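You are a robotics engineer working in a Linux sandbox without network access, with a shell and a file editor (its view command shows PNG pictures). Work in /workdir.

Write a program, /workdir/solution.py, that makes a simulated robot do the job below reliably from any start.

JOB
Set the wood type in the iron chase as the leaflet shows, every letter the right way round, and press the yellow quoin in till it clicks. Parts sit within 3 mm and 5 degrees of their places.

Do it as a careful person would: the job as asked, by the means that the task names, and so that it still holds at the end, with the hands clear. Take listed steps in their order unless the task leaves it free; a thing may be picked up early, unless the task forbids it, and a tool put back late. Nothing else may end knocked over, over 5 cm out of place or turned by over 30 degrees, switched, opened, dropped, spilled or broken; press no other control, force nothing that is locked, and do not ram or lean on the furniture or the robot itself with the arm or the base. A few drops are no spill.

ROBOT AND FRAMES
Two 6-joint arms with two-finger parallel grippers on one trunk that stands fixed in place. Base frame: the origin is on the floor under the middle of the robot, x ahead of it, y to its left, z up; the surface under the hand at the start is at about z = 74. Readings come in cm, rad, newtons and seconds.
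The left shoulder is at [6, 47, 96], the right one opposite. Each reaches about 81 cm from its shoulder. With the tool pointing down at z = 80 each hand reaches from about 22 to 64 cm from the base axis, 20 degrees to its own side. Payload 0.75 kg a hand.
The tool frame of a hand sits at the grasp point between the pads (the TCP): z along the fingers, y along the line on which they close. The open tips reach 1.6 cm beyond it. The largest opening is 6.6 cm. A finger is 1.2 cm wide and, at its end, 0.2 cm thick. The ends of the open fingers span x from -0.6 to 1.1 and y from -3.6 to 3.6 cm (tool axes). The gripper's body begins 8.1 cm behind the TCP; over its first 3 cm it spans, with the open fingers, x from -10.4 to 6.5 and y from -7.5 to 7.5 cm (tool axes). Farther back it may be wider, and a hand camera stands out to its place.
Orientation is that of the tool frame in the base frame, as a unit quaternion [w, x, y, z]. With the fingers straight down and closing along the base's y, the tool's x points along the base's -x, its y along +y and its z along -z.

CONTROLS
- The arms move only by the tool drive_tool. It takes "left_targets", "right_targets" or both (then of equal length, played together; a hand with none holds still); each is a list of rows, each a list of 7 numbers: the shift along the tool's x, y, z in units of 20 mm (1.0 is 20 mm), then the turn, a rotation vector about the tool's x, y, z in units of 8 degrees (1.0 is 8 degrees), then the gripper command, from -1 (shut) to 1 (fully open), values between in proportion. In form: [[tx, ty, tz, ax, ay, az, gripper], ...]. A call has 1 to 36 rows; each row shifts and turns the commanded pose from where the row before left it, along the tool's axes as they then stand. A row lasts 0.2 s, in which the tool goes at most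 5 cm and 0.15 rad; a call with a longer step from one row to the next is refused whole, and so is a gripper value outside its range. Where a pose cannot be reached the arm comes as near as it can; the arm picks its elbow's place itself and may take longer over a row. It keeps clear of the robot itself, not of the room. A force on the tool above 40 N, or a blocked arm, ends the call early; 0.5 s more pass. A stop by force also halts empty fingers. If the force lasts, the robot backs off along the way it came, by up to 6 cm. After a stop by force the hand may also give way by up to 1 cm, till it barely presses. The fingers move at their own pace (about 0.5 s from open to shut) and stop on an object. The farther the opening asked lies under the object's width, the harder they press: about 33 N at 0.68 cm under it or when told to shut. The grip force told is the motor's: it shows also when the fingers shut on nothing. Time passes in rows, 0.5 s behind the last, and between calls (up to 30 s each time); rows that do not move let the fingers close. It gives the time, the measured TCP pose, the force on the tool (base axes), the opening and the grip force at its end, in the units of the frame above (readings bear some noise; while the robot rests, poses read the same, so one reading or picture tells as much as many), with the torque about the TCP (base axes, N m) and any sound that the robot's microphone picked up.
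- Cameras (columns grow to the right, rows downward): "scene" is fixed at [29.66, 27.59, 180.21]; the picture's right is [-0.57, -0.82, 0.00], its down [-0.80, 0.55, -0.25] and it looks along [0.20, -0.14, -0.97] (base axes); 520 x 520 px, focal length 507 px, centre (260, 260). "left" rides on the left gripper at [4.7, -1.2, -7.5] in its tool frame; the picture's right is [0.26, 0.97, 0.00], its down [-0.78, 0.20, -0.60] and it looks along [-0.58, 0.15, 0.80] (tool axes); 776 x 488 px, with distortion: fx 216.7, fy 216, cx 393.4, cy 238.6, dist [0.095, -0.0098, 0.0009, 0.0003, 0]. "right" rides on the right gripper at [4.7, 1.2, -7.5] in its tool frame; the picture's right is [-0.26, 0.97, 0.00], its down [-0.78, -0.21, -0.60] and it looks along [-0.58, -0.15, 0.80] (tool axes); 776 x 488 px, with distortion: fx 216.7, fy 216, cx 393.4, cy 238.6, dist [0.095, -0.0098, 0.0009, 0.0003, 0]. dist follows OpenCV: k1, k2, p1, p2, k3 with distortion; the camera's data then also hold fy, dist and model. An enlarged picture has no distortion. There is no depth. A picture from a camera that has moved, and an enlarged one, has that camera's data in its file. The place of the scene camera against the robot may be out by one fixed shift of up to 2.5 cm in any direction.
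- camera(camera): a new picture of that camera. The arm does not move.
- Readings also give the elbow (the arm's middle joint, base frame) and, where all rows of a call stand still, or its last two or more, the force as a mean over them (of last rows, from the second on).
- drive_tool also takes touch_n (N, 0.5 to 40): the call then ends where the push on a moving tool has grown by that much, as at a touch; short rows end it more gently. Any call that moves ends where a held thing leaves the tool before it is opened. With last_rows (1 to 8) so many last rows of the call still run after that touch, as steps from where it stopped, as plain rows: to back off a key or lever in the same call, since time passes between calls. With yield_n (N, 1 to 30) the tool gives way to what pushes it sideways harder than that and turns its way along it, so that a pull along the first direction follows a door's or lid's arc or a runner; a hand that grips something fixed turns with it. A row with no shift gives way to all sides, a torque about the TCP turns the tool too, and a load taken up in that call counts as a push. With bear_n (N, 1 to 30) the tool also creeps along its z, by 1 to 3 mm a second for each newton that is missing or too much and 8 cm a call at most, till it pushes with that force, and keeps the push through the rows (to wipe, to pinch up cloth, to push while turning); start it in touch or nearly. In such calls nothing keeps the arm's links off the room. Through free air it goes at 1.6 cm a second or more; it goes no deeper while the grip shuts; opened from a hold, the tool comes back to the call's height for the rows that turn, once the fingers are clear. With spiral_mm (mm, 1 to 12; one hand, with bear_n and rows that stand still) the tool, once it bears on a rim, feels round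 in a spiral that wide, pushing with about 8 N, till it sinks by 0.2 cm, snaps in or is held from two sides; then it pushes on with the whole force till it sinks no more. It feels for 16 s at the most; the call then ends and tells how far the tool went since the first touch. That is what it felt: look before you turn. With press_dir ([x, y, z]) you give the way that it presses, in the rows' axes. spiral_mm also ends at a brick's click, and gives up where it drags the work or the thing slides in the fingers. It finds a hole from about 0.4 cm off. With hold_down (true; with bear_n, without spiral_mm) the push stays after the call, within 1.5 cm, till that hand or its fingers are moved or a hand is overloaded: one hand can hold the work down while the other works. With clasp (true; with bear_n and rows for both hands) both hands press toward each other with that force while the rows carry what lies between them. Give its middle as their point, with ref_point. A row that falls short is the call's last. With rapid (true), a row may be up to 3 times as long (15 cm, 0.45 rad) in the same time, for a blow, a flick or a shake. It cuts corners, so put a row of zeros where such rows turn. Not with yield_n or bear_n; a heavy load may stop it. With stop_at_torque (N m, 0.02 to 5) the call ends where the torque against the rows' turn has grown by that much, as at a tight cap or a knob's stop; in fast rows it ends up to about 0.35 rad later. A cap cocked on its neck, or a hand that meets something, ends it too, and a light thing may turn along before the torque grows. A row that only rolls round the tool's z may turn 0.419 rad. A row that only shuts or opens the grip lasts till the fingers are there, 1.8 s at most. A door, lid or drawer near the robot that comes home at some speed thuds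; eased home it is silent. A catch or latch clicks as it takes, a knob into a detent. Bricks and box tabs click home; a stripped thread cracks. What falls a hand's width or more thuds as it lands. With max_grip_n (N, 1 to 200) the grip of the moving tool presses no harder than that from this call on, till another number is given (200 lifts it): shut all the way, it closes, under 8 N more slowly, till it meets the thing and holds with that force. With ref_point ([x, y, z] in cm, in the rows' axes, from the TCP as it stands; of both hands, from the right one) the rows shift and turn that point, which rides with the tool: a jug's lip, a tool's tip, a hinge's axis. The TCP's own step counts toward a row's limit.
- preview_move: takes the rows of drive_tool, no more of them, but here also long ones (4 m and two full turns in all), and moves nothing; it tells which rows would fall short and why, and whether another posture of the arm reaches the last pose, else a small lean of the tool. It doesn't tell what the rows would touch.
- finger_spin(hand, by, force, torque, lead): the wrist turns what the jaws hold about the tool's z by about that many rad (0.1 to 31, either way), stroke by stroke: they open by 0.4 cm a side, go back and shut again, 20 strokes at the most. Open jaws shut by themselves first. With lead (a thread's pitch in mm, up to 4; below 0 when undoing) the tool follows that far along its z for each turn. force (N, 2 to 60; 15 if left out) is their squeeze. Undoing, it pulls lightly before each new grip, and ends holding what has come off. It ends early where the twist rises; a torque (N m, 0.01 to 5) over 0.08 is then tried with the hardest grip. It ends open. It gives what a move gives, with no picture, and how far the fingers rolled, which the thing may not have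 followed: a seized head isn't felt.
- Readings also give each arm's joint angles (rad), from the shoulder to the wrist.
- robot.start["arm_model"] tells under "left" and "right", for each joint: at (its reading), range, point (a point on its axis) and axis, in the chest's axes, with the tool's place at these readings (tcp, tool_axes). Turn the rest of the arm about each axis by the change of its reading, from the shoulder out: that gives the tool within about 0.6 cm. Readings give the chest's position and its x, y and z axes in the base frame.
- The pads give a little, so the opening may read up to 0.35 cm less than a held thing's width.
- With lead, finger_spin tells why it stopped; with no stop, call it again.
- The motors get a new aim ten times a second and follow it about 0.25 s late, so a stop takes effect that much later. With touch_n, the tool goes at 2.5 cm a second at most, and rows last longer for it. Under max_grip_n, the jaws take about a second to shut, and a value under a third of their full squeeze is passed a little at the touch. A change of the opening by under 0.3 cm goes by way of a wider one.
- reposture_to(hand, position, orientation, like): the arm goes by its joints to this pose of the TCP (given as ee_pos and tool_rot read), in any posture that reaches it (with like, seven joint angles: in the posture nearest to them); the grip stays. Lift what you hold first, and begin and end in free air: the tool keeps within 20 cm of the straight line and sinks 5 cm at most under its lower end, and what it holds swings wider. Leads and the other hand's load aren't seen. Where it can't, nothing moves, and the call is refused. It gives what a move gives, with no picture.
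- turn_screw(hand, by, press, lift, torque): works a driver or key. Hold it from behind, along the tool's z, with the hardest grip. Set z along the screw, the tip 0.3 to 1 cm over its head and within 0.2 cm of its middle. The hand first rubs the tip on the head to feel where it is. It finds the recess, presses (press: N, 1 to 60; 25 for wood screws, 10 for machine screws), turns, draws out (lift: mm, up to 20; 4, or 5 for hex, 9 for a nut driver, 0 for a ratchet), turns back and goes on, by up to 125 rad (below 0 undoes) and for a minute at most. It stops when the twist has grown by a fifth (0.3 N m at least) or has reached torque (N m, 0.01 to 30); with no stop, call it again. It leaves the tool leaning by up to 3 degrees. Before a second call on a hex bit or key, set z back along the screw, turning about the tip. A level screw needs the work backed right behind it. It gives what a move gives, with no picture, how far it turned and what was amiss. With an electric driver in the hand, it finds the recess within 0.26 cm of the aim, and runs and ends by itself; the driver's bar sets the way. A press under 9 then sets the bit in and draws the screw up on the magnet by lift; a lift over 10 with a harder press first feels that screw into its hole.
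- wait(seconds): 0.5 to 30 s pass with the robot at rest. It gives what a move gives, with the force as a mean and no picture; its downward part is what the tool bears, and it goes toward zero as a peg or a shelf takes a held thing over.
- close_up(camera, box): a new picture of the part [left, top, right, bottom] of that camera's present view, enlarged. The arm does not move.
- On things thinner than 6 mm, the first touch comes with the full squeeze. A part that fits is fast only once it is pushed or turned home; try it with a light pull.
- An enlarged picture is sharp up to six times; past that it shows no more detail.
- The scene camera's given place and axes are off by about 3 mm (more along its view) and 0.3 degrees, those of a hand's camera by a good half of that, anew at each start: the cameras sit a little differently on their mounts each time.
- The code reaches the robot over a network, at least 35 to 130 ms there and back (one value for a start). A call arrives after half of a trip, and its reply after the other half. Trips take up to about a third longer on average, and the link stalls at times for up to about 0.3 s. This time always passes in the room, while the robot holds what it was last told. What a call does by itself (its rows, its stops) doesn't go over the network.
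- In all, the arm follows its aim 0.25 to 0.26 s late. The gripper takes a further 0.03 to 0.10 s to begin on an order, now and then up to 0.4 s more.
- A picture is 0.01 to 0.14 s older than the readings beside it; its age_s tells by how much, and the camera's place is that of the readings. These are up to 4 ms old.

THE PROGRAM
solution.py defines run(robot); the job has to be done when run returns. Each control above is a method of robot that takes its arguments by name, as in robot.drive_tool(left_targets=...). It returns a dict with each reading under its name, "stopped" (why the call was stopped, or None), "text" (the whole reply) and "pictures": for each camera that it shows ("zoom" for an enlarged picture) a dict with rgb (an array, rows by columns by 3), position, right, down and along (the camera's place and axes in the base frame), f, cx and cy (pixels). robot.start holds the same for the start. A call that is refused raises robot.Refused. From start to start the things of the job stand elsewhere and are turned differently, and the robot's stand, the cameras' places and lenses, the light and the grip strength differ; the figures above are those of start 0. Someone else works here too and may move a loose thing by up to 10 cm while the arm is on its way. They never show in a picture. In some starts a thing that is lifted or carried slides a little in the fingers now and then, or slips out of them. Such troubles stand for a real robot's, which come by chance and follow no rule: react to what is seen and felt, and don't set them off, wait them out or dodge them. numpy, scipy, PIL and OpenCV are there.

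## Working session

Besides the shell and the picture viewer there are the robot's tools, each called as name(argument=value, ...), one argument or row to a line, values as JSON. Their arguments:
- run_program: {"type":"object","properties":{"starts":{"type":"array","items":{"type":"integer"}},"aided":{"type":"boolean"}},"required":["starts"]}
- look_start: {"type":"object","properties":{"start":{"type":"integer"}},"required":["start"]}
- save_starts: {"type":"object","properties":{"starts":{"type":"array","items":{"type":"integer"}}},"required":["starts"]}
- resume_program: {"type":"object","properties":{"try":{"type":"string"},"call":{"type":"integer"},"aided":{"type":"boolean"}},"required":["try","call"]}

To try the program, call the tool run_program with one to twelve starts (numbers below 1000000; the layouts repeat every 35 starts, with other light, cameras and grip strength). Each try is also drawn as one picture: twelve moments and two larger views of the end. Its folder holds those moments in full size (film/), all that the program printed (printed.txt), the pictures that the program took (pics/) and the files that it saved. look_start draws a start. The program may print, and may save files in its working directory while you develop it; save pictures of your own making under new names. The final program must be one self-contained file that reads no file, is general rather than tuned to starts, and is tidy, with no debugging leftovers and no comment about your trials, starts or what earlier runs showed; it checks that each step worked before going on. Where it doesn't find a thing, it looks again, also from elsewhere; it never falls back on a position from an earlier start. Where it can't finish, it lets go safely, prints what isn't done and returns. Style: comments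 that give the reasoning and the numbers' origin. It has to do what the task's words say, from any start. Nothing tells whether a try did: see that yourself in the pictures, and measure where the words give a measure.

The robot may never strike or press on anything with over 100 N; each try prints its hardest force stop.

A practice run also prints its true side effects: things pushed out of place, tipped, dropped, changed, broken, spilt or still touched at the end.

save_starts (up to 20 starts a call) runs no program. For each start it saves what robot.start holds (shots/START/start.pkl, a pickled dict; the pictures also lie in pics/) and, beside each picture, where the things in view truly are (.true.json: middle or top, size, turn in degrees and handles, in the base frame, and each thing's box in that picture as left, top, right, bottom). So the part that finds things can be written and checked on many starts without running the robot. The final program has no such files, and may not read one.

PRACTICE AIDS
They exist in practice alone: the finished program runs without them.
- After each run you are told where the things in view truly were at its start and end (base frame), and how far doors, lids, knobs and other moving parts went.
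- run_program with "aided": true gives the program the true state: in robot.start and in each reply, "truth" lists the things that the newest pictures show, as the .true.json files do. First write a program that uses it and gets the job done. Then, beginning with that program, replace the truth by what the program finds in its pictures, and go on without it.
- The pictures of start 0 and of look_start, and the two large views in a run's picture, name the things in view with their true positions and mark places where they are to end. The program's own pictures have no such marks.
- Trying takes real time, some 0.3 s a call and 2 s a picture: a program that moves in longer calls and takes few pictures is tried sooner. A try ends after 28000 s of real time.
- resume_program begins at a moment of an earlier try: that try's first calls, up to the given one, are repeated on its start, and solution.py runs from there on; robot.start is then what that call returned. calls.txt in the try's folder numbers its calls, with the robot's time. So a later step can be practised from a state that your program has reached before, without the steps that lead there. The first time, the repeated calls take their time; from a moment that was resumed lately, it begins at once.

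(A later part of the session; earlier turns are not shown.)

```bash
cd /workdir; sed -n 420,965p dev/sol.py
```

```text
def sample(image, uv):
    return cv2.remap(image, uv.astype(np.float32), None, cv2.INTER_LINEAR, borderMode=cv2.BORDER_REPLICATE)


def clip_loop(loop, planes):
    for plane in planes:
        side = loop @ plane
        if (side < 0).any():
            kept = []
            for i in range(len(loop)):
                if (side[i - 1] < 0) != (side[i] < 0):
                    kept.append(loop[i - 1] + (loop[i] - loop[i - 1]) * side[i - 1] / (side[i - 1] - side[i]))
                if side[i] >= 0:
                    kept.append(loop[i])
            loop = np.array(kept).reshape(-1, 3)
    return loop


def fill(image, loops, value):
    cv2.fillPoly(image, [np.round(loop * 16).astype(np.int32) for loop in loops], value, shift=4)


class Drawing:
    """For each pixel of a view: which body should show, in which colour, and one over its depth."""

    def __init__(self, view, bodies):
        w, h, f, (cx, cy) = view.width, view.height, view.f, view.centre
        self.bodies = list(bodies)
        self.owner, self.colour = np.full((h, w), -1, np.int8), np.full((h, w), UNKNOWN, np.int8)
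        self.near = np.full((h, w), 1e-6, np.float32)
        planes = np.array([(f, 0, cx + 2), (-f, 0, w + 2 - cx), (0, f, cy + 2), (0, -f, h + 2 - cy)])
        xs, ys = np.float32((np.arange(w) - cx) / f), np.float32((np.arange(h) - cy) / f)
        to_camera = inv(view.T)
        for number, body in enumerate(self.bodies):
            shape, T = body.shape, to_camera @ body.T
            outside = apply(T, shape.corners) @ planes.T < 0
            if outside.all(0).any():
                continue
            normals = shape.normals @ T[:3, :3].T
            distances = (normals * apply(T, shape.anchors)).sum(1)
            for i in np.nonzero(distances < -1e-6)[0]:
                loops = [clip_loop(apply(T, loop), planes[outside.any(0)]) for loop in shape.loops[i]]
                loops = [f * v[:, :2] / np.maximum(v[:, 2:], 1e-6) + (cx, cy) for v in loops if len(v) > 2]
                if not loops:
                    continue
                x0, y0 = np.maximum(loops[0].min(0), 0).astype(int)
                x1, y1 = np.minimum(loops[0].max(0) + 2, (w, h)).astype(int)
                if x1 <= x0 or y1 <= y0:
                    continue
                mask, box = np.zeros((y1 - y0, x1 - x0), np.uint8), np.s_[y0:y1, x0:x1]
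                fill(mask, [loop - (x0, y0) for loop in loops], 1)
                a, b, c = np.float32(normals[i] / distances[i])
                near = a * xs[x0:x1] + (b * ys[y0:y1, None] + c)
                mask = (mask > 0) & (near > self.near[box])
                np.copyto(self.near[box], near, where=mask)
                np.copyto(self.owner[box], number, where=mask)
                np.copyto(self.colour[box], int(shape.colours[i]), where=mask)

    def at(self, uv):
        """Owner, colour and depth at these pixels."""
        h, w = self.owner.shape
        x, y = np.clip(np.round(uv).astype(int), 0, (w - 1, h - 1)).T
        return self.owner[y, x], self.colour[y, x], 1 / self.near[y, x]


class Edges:
    """Points of a body, the normals of their edges in the picture, and where they were seen."""

    def __init__(self, body, points, normals, seen, found):
        self.body, self.points, self.normals, self.seen, self.found = body, points, normals, seen, found

    def misfit(self, view):
        """Distances in pixels, and how they change as the body and as the camera moves."""
        world = apply(self.body.T, self.points)
        local = apply(inv(view.T), world)
        xy = local[:, :2] / local[:, 2:]
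        error = ((view.f * xy + view.centre - self.seen) * self.normals).sum(1)
        slope = view.f / local[:, 2:] * np.c_[self.normals, -(self.normals * xy).sum(1)] @ view.T[:3, :3].T
        return (error, np.c_[slope, np.cross(world - self.body.T[:3, 3], slope)],
                -np.c_[slope, np.cross(world - view.T[:3, 3], slope)])

    def matches(self, view):
        """Which points were seen where they belong: within 0.6 mm, or 1.2 pixels if that is more."""
        error, slope, _ = self.misfit(view)
        return self.found & (np.abs(error) < np.maximum(1.2, 0.06 * length(slope[:, :3])))


def project_edges(view, points, directions):
    uv = view.pixels(points)
    along = unit(view.pixels(points + 0.01 * directions) - uv)
    return uv, np.c_[-along[:, 1], along[:, 0]], apply(inv(view.T), points)[:, 2]


def profiles(image, uv, normals, steps):
    """The picture across each edge, as a mean over three lines against its grain."""
    across = uv[:, None] + steps[:, None] * normals[:, None]
    along = 1.2 * np.c_[-normals[:, 1], normals[:, 0]][:, None]
    return (sample(image, across - along) + sample(image, across) + sample(image, across + along)) / 3


def summit(values, best):
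    """The place of each row's peak near the column best, to a fraction of a column."""
    best = np.clip(best, 1, values.shape[1] - 2)
    a, b, c = (values[np.arange(len(best)), best + k] for k in (-1, 0, 1))
    return best + np.clip(0.5 * (a - c) / np.minimum(a - 2 * b + c, -1e-6), -1, 1)


def find_edges(view, drawing, body, reach):
    """Seeks the body's edges that should show a change of colour, within reach pixels."""
    shape, number = body.shape, drawing.bodies.index(body)
    if not view.shows(apply(body.T, shape.points[::10])).any():
        return None
    eye = apply(inv(body.T), view.T[:3, 3])
    use = ((eye - shape.points) * shape.normals[shape.faces]).sum(1) > 0
    use &= view.shows(apply(body.T, shape.points))
    points, inside = shape.points[use], shape.colours[shape.faces[use]]
    uv, normals, depth = project_edges(view, apply(body.T, points), shape.directions[use] @ body.T[:3, :3].T)
    slack = 0.05 + 5 * depth / view.f
    owner, colour, drawn = drawing.at(uv - 1.6 * normals)
    use = (owner == number) & (colour == inside) & (drawn > depth - slack)
    owner, outside, drawn = drawing.at(uv + 1.6 * normals)
    use &= (owner == number) | (drawn > depth - slack * np.where(np.isin(outside, (MAT, TABLE)), 1, 0.3))
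    change = HUES[outside] - HUES[inside]
    use &= (length(change) > 0.12) & ((outside != HAND) | (inside == HAND)) & (outside != UNKNOWN)
    if not use.any():
        return None
    points, uv, normals, change = points[use], uv[use], normals[use], change[use]
    # The expected change of hue picks the edge, nearer ones first ...
    hue = profiles(view.hue, uv, normals, np.arange(-reach - 3, reach + 4.0))
    rise = np.einsum("nkc,nc->nk", hue[:, 4:] - hue[:, :-4], change / length(change)[:, None] ** 2)
    steps = np.arange(-reach - 1, reach + 2.0)
    best = np.argmax(np.minimum(rise, 0.5 + 0.3 * rise) * (1 - 0.5 * (steps / (reach + 1)) ** 2), 1)
    found = (rise[np.arange(len(best)), best] > 0.15) & (np.abs(steps[best]) <= reach)
    seen = uv + (summit(rise, best) + steps[0])[:, None] * normals
    # ... and brightness, which the cameras render more sharply than hue, places it.
    rgb = profiles(view.rgb, seen, normals, np.arange(-3, 3.1, 0.5))
    rise = length(rgb[:, 3:] - rgb[:, :-3])
    seen += (summit(rise, np.argmax(rise * np.hanning(14)[2:-2], 1)) - 4.5)[:, None] * 0.5 * normals
    return Edges(body, points, normals, seen, found)


def find_grid(view, drawing, reach):
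    """Seeks the mat's thin bright lines, where they lie more than 16 pixels apart."""
    uv, normals, depth = project_edges(view, *GRID)
    use = view.shows(GRID[0]) & (depth < view.f / 8)
    for step in (-reach - 3, 0, reach + 3):
        use &= drawing.at(uv + step * normals)[1] == MAT
    if not use.any():
        return None
    uv, normals = uv[use], normals[use]
    light = 5 * profiles(view.hue, uv, normals, np.arange(-reach - 3, reach + 4.0))[..., 2]
    left, right = light[:, :-4], light[:, 4:]
    ridge = light[:, 2:-2] - 0.5 * (left + right) - 0.3 * np.abs(left - right)
    best = np.argmax(ridge, 1)
    found = (ridge.max(1) > 0.02) & (np.abs(best - reach - 1) <= reach)
    return Edges(BENCH, GRID[0][use], normals, uv + (summit(ridge, best) - reach - 1)[:, None] * normals, found)


UNSEEN = (0.0, 0)


def fit(view, bodies, freedom, reaches, carried=()):
    """Moves what freedom names (bodies, and the view itself with the bodies it carries) till drawing
    and picture agree. freedom gives each one's expected error as a step. Returns for each body in
    sight the share of its edge points that match and their number, and the movers' covariances."""
    movers = list(freedom)
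    starts, seats = [mover.T for mover in movers], [inv(view.T) @ body.T for body in carried]
    prior = 1 / np.concatenate([freedom[mover] for mover in movers]) ** 2
    for reach in reaches:
        drawing = Drawing(view, bodies)
        sought = [body for body in bodies if body in freedom or view in freedom and body is BENCH]
        edges = [find_edges(view, drawing, body, reach) for body in sought]
        if view in freedom and reach <= 5:
            edges.append(find_grid(view, drawing, reach))
        edges = [e for e in edges if e is not None]
        for cut in np.maximum(1.6, 1.3 * reach * 0.65 ** np.arange(4)):
            normal = np.diag(prior)
            pull = -prior * np.concatenate([offset(m.T, T) for m, T in zip(movers, starts)])
            for e in edges:
                error, by_body, by_camera = e.misfit(view)
                # Neighbouring points err alike, so each counts as if it were 1.5 pixels out.
                weight = e.found * np.clip(1 - (error / cut) ** 2, 0, None) ** 2 / 1.5 ** 2
                moving = [(movers.index(m), J) for m, J in ((e.body, by_body), (view, by_camera)) if m in freedom]
                columns = np.concatenate([6 * k + np.arange(6) for k, _ in moving])
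                J = np.hstack([J for _, J in moving])
                normal[np.ix_(columns, columns)] += J.T @ (J * weight[:, None])
                pull[columns] -= J.T @ (weight * error)
            for mover, step in zip(movers, np.linalg.solve(normal, pull).reshape(-1, 6)):
                mover.T = moved(mover.T, step)
        for body, seat in zip(carried, seats):
            body.T = view.T @ seat
    matches = {}
    for e in edges:
        matches[e.body] = np.r_[matches.get(e.body, []), e.matches(view)]
    covariance = np.linalg.inv(normal)
    return ({body: (m.mean(), len(m)) for body, m in matches.items()},
            {m: covariance[6 * k:6 * k + 6, 6 * k:6 * k + 6] for k, m in enumerate(movers)})


def fit_one(view, body, others, freedom, reaches):
    """Moves one body alone. Returns the share of its edge points that match, and their number."""
    return fit(view, others + [body], {body: freedom}, reaches)[0].get(body, UNSEEN)


def freedom_of(shift, turn, flat=False):
    """Expected errors of a pose in cm and degrees; a flat thing only slides and spins."""
    if flat:
        return np.array([shift, shift, 0.003, 1e-3, 1e-3, turn * DEG])
    return np.array([shift] * 3 + [turn * DEG] * 3)


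def aim_view(view, bodies, carried, expected):
    """Brings a view that may be centimetres and degrees out near enough for its edges to be sought. Edges
    look much alike, so this goes by the hues of whole areas, in a small copy of the picture."""
    small = View(cv2.resize(view.rgb, None, fx=0.25, fy=0.25, interpolation=cv2.INTER_AREA),
                 view.f / 4, (view.centre - 1.5) / 4, view.T)
    clear = cv2.dilate(np.uint8(Drawing(small, carried).owner >= 0), np.ones((5, 5), np.uint8)) == 0
    grid = np.dstack(np.meshgrid(np.arange(small.width), np.arange(small.height)))
    rays = np.dstack([(grid - small.centre) / small.f, np.ones(clear.shape)])

    def compare(blur):
        """The places that should show, and the picture's and the drawing's hues there."""
        drawing = Drawing(small, bodies)
        points = apply(small.T, rays / drawing.near[..., None])
        use = clear & (np.abs(points[..., 0] + 4) < 21) & (np.abs(points[..., 1]) < 45)     # short of the leaflet
        share = cv2.GaussianBlur(np.float32(use), (0, 0), blur)[..., None] + 1e-6
        seen, drawn = (cv2.GaussianBlur(hue[..., :2] * use[..., None], (0, 0), blur) / share
                       for hue in (small.hue, HUES[drawing.colour]))
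        return use, points, seen - seen[use].mean(0), drawn - drawn[use].mean(0)

    def settle(T):
        small.T = T
        for blur in (9, 7, 5, 4, 3, 2.5, 2, 1.5, 1.2):
            use, points, seen, drawn = compare(blur)
            slopes = np.stack(np.gradient((seen + drawn) / 2, axis=(1, 0)), -1)[use].reshape(-1, 2)
            points, error = np.repeat(points[use], 2, 0), (seen - drawn)[use].ravel()
            J = Edges(BENCH, points, slopes, 0, None).misfit(small)[2]
            weight = 1 / (0.1 ** 2 + error ** 2) / (4 * blur ** 2)
            step = np.linalg.solve(J.T @ (J * weight[:, None]) + np.diag(expected ** -2.0),
                                   -J.T @ (weight * error) - offset(small.T, view.T) / expected ** 2)
            small.T = moved(small.T, 1.3 * step)
        return (seen * drawn)[use].sum() / np.sqrt((seen[use] ** 2).sum() * (drawn[use] ** 2).sum()), small.T

    best = settle(view.T)
    for turn in (EX, -EX, EY, -EY):
        if best[0] < 0.9:
            best = max(best, settle(view.T @ pose(R=rot(8 * DEG * turn))), key=lambda result: result[0])
    for body in carried:
        body.T = best[1] @ inv(view.T) @ body.T
    view.T = best[1]
    return best[0]

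# ======================================================================================
# Finding parts whose place isn't known.
# ======================================================================================

AREA = (-26, 34, -66, 66)   # the table from its near edge on, as far as the arms reach
WARM = (RIM, YELLOW, WOOD, BROWN)


class Part(Body):
    def __init__(self, kind, T):
        super().__init__(kind.shape, T)
        self.kind, self.flat, self.pushes = kind, False, 0
        self.failed = []        # the holds on it that didn't work
        self.by_hand = False    # whether a hand's camera has seen it, which outweighs the scene camera
        self.checked = False    # whether it has had a second look since it was last moved
        self.doubtful = False   # whether it may be something else, such as the end of a bar that is mostly hidden
        # The shares of its edges and of its colour that matched when it was found, what that was worth
        # against other readings of the picture, and the share of edges at the last close look.
        self.match = self.purity = self.score = self.seen = 0.0

    @property
    def middle(self):
        return self.T[:3, 3]

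    @property
    def upright(self):
        return any(self.T[2, :3] @ like[:, 2] > 0.7 for like in self.kind.likes)

    def distance(self, points):
        local = apply(inv(self.T), points)
        return np.min([box_distance(local - middle, half) for middle, half in self.kind.boxes], 0)

    def step_from(self, T):
        """The step from the pose T to the nearest of the part's poses that look alike, in T's axes."""
        steps = [offset(inv(T) @ self.T @ pose(R=like), pose()) for like in self.kind.likes]
        return min(steps, key=lambda step: length(step[3:]))


def likeness(view, drawing, colour, neighbourhood=None):
    """For each pixel, from 1 if it has the colour of a part's body to -1 if it hasn't. Sunlight and
    shade tint things as much as half the difference between wood and table, so the tint of the bare
    ground nearby is taken off."""
    tint = (view.hue - HUES[drawing.colour])[..., :2]
    bare = np.isin(drawing.colour, (TABLE, MAT, IRON, BED))
    usual = np.median(tint[bare], 0) if bare.any() else np.zeros(2)
    if neighbourhood:
        coded = np.uint8(np.clip(128 + 150 * np.where(bare[..., None], tint, usual), 0, 255))
        usual = (np.dstack([cv2.medianBlur(coded[..., k].copy(), neighbourhood | 1) for k in (0, 1)]) - 128.0) / 150
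    red, yellow = np.moveaxis(view.hue[..., :2] - usual, -1, 0)
    # The two add up to 0.45 (in glare) to 0.85 for wood, to 0.3 at most for ink and to less for the ground.
    # Yellow less red is over 0.6 for the quoin, about 0.1 for a strip and far below 0 for a star.
    low, high = {WOOD: (-0.45, np.inf), BROWN: (-0.45, 0.37), YELLOW: (0.37, np.inf)}[colour]
    margin = np.minimum(red + yellow - 0.33, np.minimum(yellow - red - low, high - yellow + red))
    return np.float32(np.clip(margin / 0.15, -1, 1))


def warmth(view, known, colour=WOOD, neighbourhood=None):
    """Likeness to a colour, which counts in a pixel's favour only if nothing known accounts for it."""
    drawing = Drawing(view, known)
    warm = likeness(view, drawing, colour, neighbourhood)
    explained = cv2.dilate(np.uint8(np.isin(drawing.colour, WARM + (RED, INK))), np.ones((3, 3), np.uint8)) > 0
    return np.float32(np.where(drawing.colour == HAND, 0, np.where(explained, np.minimum(warm, 0), warm)))


def shows_ink(view, part, others):
    """Whether a part that is taken to lie with a bare face up has a letter or a knob on that face.
    Its edges alone don't tell: they match those of any part of about its size."""
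    if part.upright:
        return False
    drawing, axis = Drawing(view, others + [part]), np.abs(part.T[2, :3]).argmax()
    grid = np.reshape(np.meshgrid(*[np.linspace(-0.8, 0.8, 12)] * 2), (2, -1)).T
    middle = np.minimum(part.kind.half, 2.2)        # all of the widest block, and of a bar as much as that
    points = apply(part.T, np.insert(grid, axis, np.sign(part.T[2, axis]), 1) * middle)
    uv = view.pixels(points[view.shows(points)])
    uv = uv[drawing.at(uv)[0] == len(others)]
    # The leanest letter covers a third of its block.
    return len(uv) > 20 and (sample(likeness(view, drawing, WOOD), uv[None]) < 0.35).mean() > 0.18


def stencils(view, kind, poses):
    """For each pose, how much of each pixel would show the colour of the part's body."""
    # The rim round a letter is only 2 mm wide, so it is drawn three times as large and then reduced.
    box = 3 * view.pixels(apply(poses, SIGNS * kind.half)) + 1
    marks = [3 * view.pixels(apply(poses, np.c_[loop, np.full(len(loop), kind.corners[:, 2].max())])) + 1
             for loop in kind.marks]
    facing = ((view.T[:3, 3] - poses[:, :3, 3]) * poses[:, :3, 2]).sum(1) > kind.half[2]
    masks = []
    for k in range(len(poses)):
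        mask = np.zeros((3 * view.height, 3 * view.width), np.float32)
        fill(mask, [cv2.convexHull(np.float32(box[k]))], 1)
        if marks and facing[k]:
            fill(mask, [loop[k] for loop in marks], 0)
        masks.append(cv2.resize(mask, (view.width, view.height), interpolation=cv2.INTER_AREA))
    return np.array(masks)


def support(point, others, margin):
    """The height of what a point could rest on: the bench, or a part that is hardly higher than it."""
    height = ground(*point[:2], margin)
    for other in others:
        top = other.kind.top(other.T)
        if top < point[2] + 0.6 and other.distance(np.r_[point[:2], other.middle[2]]) < margin:
            height = max(height, top)
    return height


def let_rest(part, eye, others):
    """Slides a part along the line of sight, which one picture tells worst, till it rests."""
    for _ in range(2):
        corners = apply(part.T, part.kind.corners)
        lowest = corners[corners[:, 2].argmin()]
        if part.kind.long:
            # A picture from afar hardly shows a bar's slope either: it lies like a beam on the
            # two points, one on each side of its middle, that hold the middle highest.
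            axis, steps = unit(part.T[:3, 1] * (1, 1, 0)), np.arange(0.1, part.kind.half[1], 0.4)
            back, front = (np.array([support(part.middle + side * s * axis, others, 0.3) for s in steps])
                           for side in (-1, 1))
            slopes = (front - back[:, None]) / (steps + steps[:, None])
            heights = front - slopes * steps
            best = np.unravel_index(heights.argmax(), heights.shape)
            part.T = turned(part.T, turn_between(part.T[:3, 1], axis + slopes[best] * EZ), part.middle)
            part.flat = part.flat and abs(slopes[best]) < 0.01
            up = np.abs(part.T[2, :3]).argmax()
            drop = part.middle[2] - part.kind.half[up] - heights[best]
        elif part.flat:
            drop = lowest[2] - support(np.r_[part.middle[:2], lowest[2]], others, 0.3)
        else:
            drop = lowest[2] - support(lowest, others, -0.3)
        ray = part.middle - eye
        part.T = shifted(part.T, -ray * drop / ray[2])


def tilt_of(T):
    """The turn that would lay a part flat on the face that it is nearest to lying on."""
    axis = np.abs(T[2, :3]).argmax()
    return turn_between(T[:3, axis] * np.sign(T[2, axis]), EZ)


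def refine(view, part, known, reaches):
    """Fits a part that is roughly in place, first freely, then as lying flat if it nearly does.
    Returns the share of its edge points that match."""
    others = [body for body in known if isinstance(body, Part)]
    part.flat = length(tilt_of(part.T)) < DEG
    let_rest(part, view.T[:3, 3], others)
    fit_one(view, part, known, freedom_of(0.4, 12, part.kind.long), reaches)
    # A block that rests on the board's edge leans by 10 degrees at least.
    part.flat = length(tilt_of(part.T)) < 7 * DEG
    if part.flat:
        part.T = turned(part.T, tilt_of(part.T), part.middle)
    let_rest(part, view.T[:3, 3], others)
    freedom = freedom_of(0.3, 4, True) if part.flat else freedom_of(0.2, 3) * (1, 1, 0.1, 1, 1, 1)
    return fit_one(view, part, known, freedom, reaches[-2:])[0]


def coverage(view, warm, part):
    """How much unexplained colour a part would account for, in square cm, less what it would
    add wrongly; and that as a share of its own area."""
    mask = stencils(view, part.kind, part.T[None])[0] > 0.5
    gain = warm[mask].sum()
    return gain / view.scale(part.middle) ** 2, gain / max(np.abs(warm[mask]).sum(), 1)


def spins(turns, step, span=360):
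    return np.array([rot(EZ * a * DEG) @ rot(turn) for turn in turns for a in np.arange(0, span, step)])


UPRIGHT = [np.zeros(3)]
ON_SIDE = [EX * np.pi / 2, EX * -np.pi / 2, EY * np.pi / 2, EY * -np.pi / 2, EY * np.pi]
# Blocks that lie on the board's edge lean by up to 30 degrees; the fit makes up for 12.
LEANS = [rot(EZ * a * DEG) @ EX * 21 * DEG for a in range(0, 360, 45)]


def match_block(view, spot, known, kinds, turns, leans):
    """The part of these kinds that best explains the picture near a spot."""
    scale, size, slide = 7, 7.2, 11     # pixels to the cm, window in cm, and pixels searched each way
    window, wide = view.window(spot, scale, size), view.window(spot, scale, size + 2 * slide / scale)
    warm = warmth(wide, known)
    patches = np.lib.stride_tricks.sliding_window_view(warm, window.rgb.shape[:2])
    patches = patches.reshape(-1, window.width ** 2)
    guesses = []
    for kind in kinds:
        upright = spins(turns, 10, 360 / kind.fold if turns is UPRIGHT else 360)
        poses = pose(spot, np.concatenate([rot(lean) @ upright for lean in leans]))
        scores = stencils(window, kind, poses).reshape(len(poses), -1) @ patches.T
        for k in np.argsort(-scores.max(1))[:1 if turns is UPRIGHT else 8]:
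            down, right = (np.array(divmod(scores[k].argmax(), 2 * slide + 1)) - slide) / scale
            guesses.append((scores[k].max(), kind, shifted(poses[k], window.T[:3, :3] @ (right, down, 0))))
    guesses.sort(key=lambda guess: -guess[0])
    close = view.window(spot, 18, 12)
    warm, parts = warmth(close, known), []
    for score, kind, T in guesses[:3 if turns is UPRIGHT else 10]:
        if score > max(0.7 * guesses[0][0], 0.7 * scale ** 2):
            part = Part(kind, T)
            part.match = refine(close, part, known, (6, 4, 3))
            gain, part.purity = coverage(close, warm, part)
            part.score = gain * part.match
            if not shows_ink(close, part, known):
                parts.append(part)
    return max(parts, key=lambda part: part.score, default=None)


def match_bar(view, T, kind, known):
    """The strip or quoin that best explains the picture near a rough pose."""
    close = view.window(T[:3, 3], 18, 24)
    warm, parts = warmth(close, known, kind.colour, 150), []
    for roll in (0, 90, -90, 180) if kind.marks else (0, 90):
        part = Part(kind, T @ pose(R=rot(EY * roll * DEG)))
        part.match = refine(close, part, known, (14, 8, 4, 3))
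        gain, part.purity = coverage(close, warm, part)
        # Where the picture leaves it open, a bar is more likely to lie as it was laid out.
        part.score = gain * part.match * (1 if part.upright else 0.85 * (not shows_ink(close, part, known)))
        parts.append(part)
    return max(parts, key=lambda part: part.score)


def best_match(image, points, angles, patches):
    """Slides and turns a pattern of weighted rectangles over a ground map. Returns for each cell the
    best score, from -1 to 1 times the map's values, and the angle that gave it."""
    step = points[1, 0, 0] - points[0, 0, 0]
    n = int(max(length(np.array(outline)).max() for outline, _ in patches) / step) + 1
    best, which = np.full(image.shape, -np.inf), np.zeros(image.shape)
    for angle in angles:
        kernel = np.zeros((2 * n + 1, 2 * n + 1), np.float32)
        for outline, weight in patches:
            fill(kernel, [(np.array(outline) @ rot(EZ * angle)[:2, :2].T)[:, ::-1] / step + n], weight)
        score = cv2.filter2D(np.float32(image), -1, kernel / np.abs(kernel).sum(), borderType=cv2.BORDER_CONSTANT)
        best, which = np.maximum(score, best), np.where(score > best, angle, which)
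    return best, which


def best_pose(image, points, angles, patches):
    best, which = best_match(image, points, angles, patches)
    cell = np.unravel_index(best.argmax(), best.shape)
    return pose(points[cell], rot(EZ * which[cell]))


def green_map(view):
    return view.ground_map(np.clip((np.median(view.hue[..., 0]) - view.hue[..., 0]) / 0.2, 0, 1), 0, 0.5)


def find_mat(view):
    """The rough pose of the world: a green rectangle with a gap in it."""
    return best_pose(*green_map(view), np.arange(-45, 46, 3) * DEG,
                     [(rect(*np.add(BOARD, (-3, 3, -3, 3))), -1), (rect(*BOARD), 1), (CHASE_OUTLINE, -2)])


def find_gap(view):
    """The rough pose of the chase on the mat."""
    green, points = green_map(view)
    on_mat = (points[..., 0] > BOARD[0]) & (points[..., 0] < BOARD[1]) & (np.abs(points[..., 1]) < BOARD[3])
    return best_pose((green - 0.5) * on_mat, points, np.arange(-44, 45, 2) * DEG,
                     [(1.2 * np.array(CHASE_OUTLINE), 1), (CHASE_OUTLINE, -1)])


def find_leaflet(view):
    """Behind the board, the leaflet's lower edge is a line along which the picture turns brighter."""
    light, points = view.ground_map(view.hue[..., 2], TABLE_Z, 0.25)
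    ahead, behind = np.roll(light, 2, 0), np.roll(light, -2, 0)
    rise = np.clip((behind - ahead) / 0.05, 0, 1) * (ahead > 0) * (points[..., 0] > BOARD[1] + 2)
    return Leaflet(best_pose(rise, points, np.arange(-30, 31) * DEG, [(centred((0.5, Leaflet.WIDTH)), 1)]))


def wide_warmth(view, known, colour):
    """For a view of much of the table, in which the light changes over some 12 cm."""
    return warmth(view, known, colour, min(round(12 * view.f / view.T[2, 3]), 200))


def bar_spots(view, known, kind):
    """Rough poses of long bars of a kind's colour, the likeliest first."""
    step = 0.25
    warm, points = view.ground_map(wide_warmth(view, known, kind.colour), 0.6, step)
    # A bar is warm all along and has cold ground on both sides, unlike a chain of blocks.
    patches = [(centred((width, 2 * kind.half[1])), weight) for width, weight in ((5.0, -0.3), (2.8, 0), (1.5, 1))]
    best, which = best_match(warm, points, np.arange(0, 180, 3) * DEG, patches)
    return [pose(points[k], rot(EZ * which[k])) for k in peaks(best, 0.4, 3 / step)[:6]]


def block_spots(view, known, pale=False):
    """Middles of patches of unexplained wood colour, the largest first. Glare leaves only a pale trace of it."""
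    step, warm = 0.25, wide_warmth(view, known, WOOD)
    warm, points = view.ground_map(np.clip(warm + (1.0 if pale else 0.5), 0, 1) * (warm != 0), 1.0, step)
    amount = cv2.GaussianBlur(warm, (0, 0), 1.1 / step)
    return [points[k] for k in peaks(amount, 0.15, 1.2 / step)]


def peaks(image, least, radius):
    highest = cv2.dilate(image, np.ones((2 * int(radius) + 1,) * 2, np.uint8))
    return sorted(zip(*np.nonzero((image >= highest) & (image > least))), key=lambda k: -image[k])


# ======================================================================================
# The arm's geometry, worked out from robot.start["arm_model"]. The joints are: heading,
# shoulder, elbow, forearm roll, wrist pitch and tool roll.
# ======================================================================================
```

```bash
cd /workdir; cat src/f_arm.py
```

```text
# ======================================================================================
# Driving an arm. Two things stand between an order and the fingertips. The joints stick
# within a band about their aim, which the readings show. And the fingertips aren't where
# they are read, which the hand's camera shows.
# ======================================================================================

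STIFFNESS = np.array([80.0, 80.0, 80.0, 35.0, 20.0, 20.0])      # N m per rad
STICKING = np.array([4.5, 15.0, 7.0, 3.0, 3.0, 5.0]) * 1e-3     # half that band, in rad
SCATTER = np.array([1.2, 1.5, 5.0, 3.0, 4.0, 3.0]) * 1e-3       # of where a joint comes to rest
FULL_GAP = 6.6
HAND_BOX = [120, 20, 660, 360]      # the part of a hand camera's view with the fingers and what lies ahead
# Expected errors of: the joints' zeros, their sag for each N m, the robot's place in the
# world (the scene camera may be 2.5 cm out), and the camera's place on the hand.
EXPECTED = np.r_[0.015, 0.015, 0.02, 0.06, 0.04, 0.03, 1e-5, 1e-3, 2e-3, 3e-3, 3e-3, 1e-5,
                 1.5, 1.5, 0.5, 0.006, 0.006, 0.008, 0.2, 0.2, 0.2, 0.003, 0.003, 0.003]
NO_FORCE = np.zeros(3)
GATE, PARKED = (34, 26, 98, -0.7), (4, 24, 100, -1.65)  # an arm parks by way of the first at the second


class Setback(Exception):
    """A step didn't work, and the bench has to be looked over before the next."""


def read_pose(reply, hand):
    return pose(reply[hand + "_ee_pos"], Rotation.from_quat(np.roll(reply[hand + "_tool_rot"], -1)).as_matrix())


def between(T0, T1, stride):
    """Poses on the straight way from T0 to T1, stride cm or a matching turn apart."""
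    step = offset(T1, T0)
    n = int(max(length(step[:3]), 20 * length(step[3:])) / stride) + 1
    return [moved(T0, step * k / n) for k in range(1, n + 1)]


class Arm:
    def __init__(self, robot, name):
        self.robot, self.name, self.side = robot, name, 1 if name == "left" else -1
        self.shoulder = SHOULDER * (1, self.side, 1)
        self.ordered = read_pose(robot.start, name)
        self.mount = inv(self.ordered) @ View.of(robot.start["pictures"][name]).T
        self.base = self.errors = self.doubt = None
        self.start_afresh(pose())
        self.lag = np.c_[np.array([0, 0.01, 0, 0, 0, 0]), STICKING]     # each joint's sag and width
        self.lag_doubt = np.array([np.diag([0.015, 0.15 * width]) ** 2 for width in STICKING])
        self.opening, self.force, self.parked = FULL_GAP, NO_FORCE, False
        self.load, self.seat = None, None       # the part that is held, and its pose in the tool's frame
        self.taken_at = None                    # the tool's pose and the load's lowest height at the grasp
        self.clicked = self.calibrated = False
        self.read(robot.start)

    def read(self, reply):
        self.q = joints_for(self.shoulder, read_pose(reply, self.name))
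        self.gap, self.reply = reply[self.name + "_finger_gap"], reply
        heard = " ".join(line for line in reply["text"].splitlines() if line.startswith("heard"))
        self.clicked = (self.clicked or "snap" in heard or "click" in heard) and "pop" not in heard

    # ---- where the hand truly is -----------------------------------------------------

    def start_afresh(self, base):
        """Forgets the calibration. base is the pose of the robot in the world, as far as it is known."""
        self.base, self.errors, self.doubt = base, np.zeros(24), np.diag(EXPECTED ** 2)

    def slip(self, q):
        """By how much the joints' true angles exceed their readings q."""
        tool, axes, points = chain(self.shoulder, q)
        return self.errors[:6] + self.errors[6:12] * weight_torques(axes, points, tool)

    @property
    def stand(self):
        return moved(self.base, self.errors[12:18])

    def tool_at(self, q):
        return self.stand @ chain(self.shoulder, q + self.slip(q))[0]

    @property
    def tool(self):
        return self.tool_at(self.q)

    @property
    def lens(self):
        """The camera's pose in the tool's frame."""
        return moved(self.mount, self.errors[18:])

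    def joints(self, T):
        """The readings at which the tool truly has the pose T."""
        q = joints_for(self.shoulder, inv(self.stand) @ T)
        return q - self.slip(q)

    def strain(self, T):
        """For each of these poses: 0 if it is easy to reach, about 1 with the arm stretched or the hand
        close to the robot's stand, and infinite beyond that."""
        T = inv(self.stand) @ T
        q = joints_for(self.shoulder, T)
        read = q - self.errors[:6]
        within = ((np.minimum(q, read) > LOWEST) & (np.maximum(q, read) < HIGHEST)).all(-1)
        costs = np.where(within, np.clip(1 - (q[..., 2] - LOWEST[2]) / 0.35, 0, 1) ** 2, np.inf)
        near = within & (T[:, 0, 3] < TRUNK_X + 17)
        x, _, z = np.moveaxis(apply(np.float32(T[near]), np.float32(hand_points(FULL_GAP))), -1, 0)
        clear = np.maximum(x - TRUNK_X, z - TRUNK_Z).min(-1)
        costs[near] += np.where(clear > 0, np.clip(1 - clear, 0, 1), np.inf)
        return costs

    def photograph(self):
        """A view from the hand's camera, posed as well as the calibration so far allows."""
        view = View.of(self.robot.close_up(camera=self.name, box=HAND_BOX)["pictures"]["zoom"])
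        self.q = joints_for(self.shoulder, view.T @ inv(self.mount))
        view.T = self.tool @ self.lens
        return view

    def camera_slopes(self):
        """How the camera's pose changes with each of the errors."""
        tool, axes, points = chain(self.shoulder, self.q + self.slip(self.q))
        torques, stand = weight_torques(axes, points, tool), self.stand
        eye, axes, points = (stand @ tool @ self.lens)[:3, 3], axes @ stand[:3, :3].T, apply(stand, points)
        by_joints = np.c_[np.cross(axes, eye - points), axes].T
        by_stand = np.block([[np.eye(3), np.cross(np.eye(3), eye - stand[:3, 3]).T], [np.zeros((3, 3)), np.eye(3)]])
        return np.hstack([by_joints, by_joints * torques, by_stand, np.kron(np.eye(2), (stand @ tool)[:3, :3])])

    def camera_spread(self):
        """The expected error of the camera's pose, as a step."""
        slopes = self.camera_slopes()
        return np.sqrt(np.diag(slopes @ self.doubt @ slopes.T))

    def blur(self):
        """By about what angle a drawing of the camera's view may be out, for things 20 cm away."""
        spread = self.camera_spread()
        return spread[3:].max() + spread[:3].max() / 20

    def see(self, surprise, covariance):
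        """Learns from the step by which the camera was seen to be off."""
        if length(surprise[3:]) > 6 * self.blur() + DEG:
            self.doubt[:6, :6] += np.diag(EXPECTED[:6] ** 2) / 4      # the joints' zeros were trusted too far
        self.learn(self.camera_slopes(), surprise, covariance)

    def learn(self, slopes, surprise, covariance):
        """One step of a Kalman filter on the errors."""
        gain = self.doubt @ slopes.T @ np.linalg.inv(slopes @ self.doubt @ slopes.T + covariance)
        self.errors = self.errors + gain @ surprise
        self.doubt = self.doubt - gain @ slopes @ self.doubt
        self.doubt = (self.doubt + self.doubt.T) / 2

    # ---- moving ----------------------------------------------------------------------

    def call(self, control, **arguments):
        try:
            self.read(control(**arguments))
        except self.robot.Refused as refusal:
            raise Setback(f"refused: {refusal}") from None
        if self.reply["stopped"]:
            self.ordered, self.force = read_pose(self.reply, self.name), NO_FORCE
            raise Setback(self.reply["stopped"])

    def drive(self, rows):
        grip = float(2 * self.opening / FULL_GAP - 1)
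        rows = [[*map(float, row / np.repeat((2, 8 * DEG), 3)), grip] for row in rows]
        self.call(self.robot.drive_tool, **{self.name + "_targets": rows})

    def grip(self, opening):
        self.opening = min(opening, FULL_GAP)
        self.drive([np.zeros(6)])

    def send(self, aims):
        """Plays joint aims as rows, with steps between where the rows would be too long."""
        rows, poses = [], [self.ordered]
        last = joints_for(self.shoulder, self.ordered)
        for aim in aims:
            for n in itertools.count(1):
                more = [chain(self.shoulder, last + (aim - last) * k / n)[0] for k in range(1, n + 1)]
                steps = [inv(a) @ b for a, b in zip(poses[-1:] + more, more)]
                steps = np.array([np.r_[T[:3, 3], rotvec(T[:3, :3])] for T in steps])
                if length(steps[:, :3]).max() < 4.5 and length(steps[:, 3:]).max() < 0.145:
                    break
            rows, poses, last = rows + list(steps), poses + more, aim
        for first in range(0, len(rows), 36):
            self.drive(rows[first:first + 36])
            self.ordered = poses[min(first + 36, len(rows))]

    def follow(self, path, force=NO_FORCE, free=True):
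        """Leads the joints through the readings in path. Each joint that is to move is aimed past its
        goal by the width it sticks, and all against their sag. The push at the fingertips changes to
        force (N) on the way. After a move that nothing hindered (free), what is left teaches sag and width."""
        start, aims, ways = self.q, [], np.zeros(6)
        turning = start
        tool, axes, points = chain(self.shoulder, path[-1])
        give = np.cross(axes, (apply(tool, TIP) - points) / 100) @ self.stand[:3, :3].T / STIFFNESS[:, None]
        for k, q in enumerate(path):
            going = np.abs(q - turning) > 0.6 * SCATTER
            ways, turning = np.where(going, np.sign(q - turning), ways), np.where(going, q, turning)
            push = self.force + (force - self.force) * (k + 1) / len(path)
            aims.append(q + ways * self.lag[:, 1] - self.lag[:, 0] + give @ push)
            aims[-1][2] = max(aims[-1][2], STRAIGHT_ELBOW)
        self.lag_doubt += np.diag([0.02, 0.004]) ** 2 * min(length(q - start), 1.0)
        self.force, self.parked = np.array(force, float), False
        self.send(aims + aims[-1:])
        if free and not self.force.any():
            self.learn_lag(self.q - path[-1], ways)

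    def learn_lag(self, left, ways):
        """A Kalman filter for each joint that has moved. A miss far beyond the scatter means that
        something held the arm back, and teaches nothing."""
        slopes = np.c_[np.ones(6), -ways]
        spread = np.einsum("ji,jik,jk->j", slopes, self.lag_doubt, slopes) + SCATTER ** 2
        if (np.abs(left) > 3 * np.sqrt(spread) + STICKING)[ways != 0].sum() > 1:
            return
        for j in np.nonzero(ways)[0]:
            doubt = self.lag_doubt[j]
            gain = doubt @ slopes[j] / spread[j]
            self.lag[j] = np.clip(self.lag[j] + gain * left[j], (-0.035, 0.3 * STICKING[j]), (0.035, 1.6 * STICKING[j]))
            self.lag_doubt[j] = doubt - np.outer(gain, slopes[j] @ doubt) + np.diag([0.4, 0.1]) * SCATTER[j] ** 2

    def path_through(self, poses):
        """Readings for a run of near poses, with the tool's roll kept from wrapping round."""
        path = np.unwrap([self.q] + [self.joints(T) for T in poses], axis=0)[1:]
        path[:, 5] = np.clip(path[:, 5], -3.0, 3.0)
        return path

    def slide(self, T, stride=0.6, **options):
        """Goes straight to the tool pose T."""
        self.follow(self.path_through(between(self.tool, T, stride)), **options)

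    def is_over(self, T):
        """Whether the tool is turned about like these poses, and about above them."""
        tool = self.tool
        return ((length(T[..., :2, 3] - tool[:2, 3]) < 1.5)
                & ((T[..., :3, :3] * tool[:3, :3]).sum((-1, -2)) > 1 + 2 * np.cos(15 * DEG)))

    def bodies(self):
        """The two fingers and the load, if any, where they are now."""
        if self.load is None:
            return fingers(self.tool, self.gap)
        self.load.T = self.tool @ self.seat
        return fingers(self.tool, self.gap) + [self.load]

    def points(self):
        """The outline of the hand and its load, in the tool's frame."""
        hand = hand_points(max(self.gap, self.opening))
        return hand if self.load is None else np.vstack([hand, apply(self.seat, self.load.kind.corners)])

    def raised(self, T, floor):
        """T, lifted till all of the hand and its load is above floor."""
        return shifted(T, EZ * max(floor - apply(T, self.points())[:, 2].min(), 0))

    def travel(self, T, floor, leaflet):
        """Rises above floor and crosses over to T. The wrist goes straight, which keeps it within reach,
        and the tool's roll goes the way that its range allows. The lowest point sinks no lower than
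        at either end, and all gives way to the leaflet."""
        start, outline = self.raised(self.tool, floor), self.points()
        path = list(self.path_through(between(self.tool, start, 1.2)))
        rolls = path[-1][5], self.joints(T)[5]
        heights = [apply(X, outline)[:, 2].min() for X in (start, T)]
        wrists = [apply(X, -HAND_LENGTH * EZ) for X in (start, T)]
        tilt = turn_between(start[:3, 2], T[:3, 2])
        n = int(max(length(wrists[1] - wrists[0]) / 2.5, length(tilt) / 0.08, abs(rolls[1] - rolls[0]) / 0.13)) + 3
        for share in (1 - np.cos(np.pi * np.arange(1, n + 1) / n)) / 2:
            X = pose(wrists[0] + (wrists[1] - wrists[0]) * share, rot(tilt * share) @ start[:3, :3])
            X = X @ pose(HAND_LENGTH * EZ)
            roll = rolls[0] + (rolls[1] - rolls[0]) * share
            X = X @ pose(R=rot(EZ * (roll - self.joints(X)[5])))
            X = shifted(X, EZ * (heights[0] + (heights[1] - heights[0]) * share - apply(X, outline)[:, 2].min()))
            back = max(leaflet.depth(apply(X, outline)).max() + 8 * share * (1 - share), 0)
            q = self.joints(shifted(X, -back * leaflet.T[:3, 0]))
            path.append(np.r_[q[:5], roll])
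        self.follow(path)

    def fixed_pose(self, x, y, z, heading):
        """Readings for the fingers pointing down at a point of the base frame, mirrored for the right arm."""
        return joints_for(self.shoulder, pose((x, y * self.side, z), rot(EZ * heading * self.side) @ DOWN))

    def anchor(self):
        """Rows are relative, so the order has to be known: after a stop this sets it anew."""
        T = chain(self.shoulder, self.q - self.lag[:, 0])[0]
        self.call(self.robot.reposture_to, hand=self.name, position=T[:3, 3].tolist(),
                  orientation=np.roll(Rotation.from_matrix(T[:3, :3]).as_quat(), 1).tolist(),
                  like=list(self.reply[self.name + "_joint angles"]))
        self.ordered = T

    def park(self, floor, leaflet):
        """Folds the arm beside the trunk, out of the scene camera's and the other arm's way."""
        if not self.parked:
            gate = self.fixed_pose(*GATE)
            if leaflet:
                self.travel(self.tool_at(gate), floor, leaflet)
            self.follow([gate, self.fixed_pose(*PARKED)])
            self.parked = True

    def unpark(self):
        if self.parked:
            self.follow([self.fixed_pose(*GATE)])
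```

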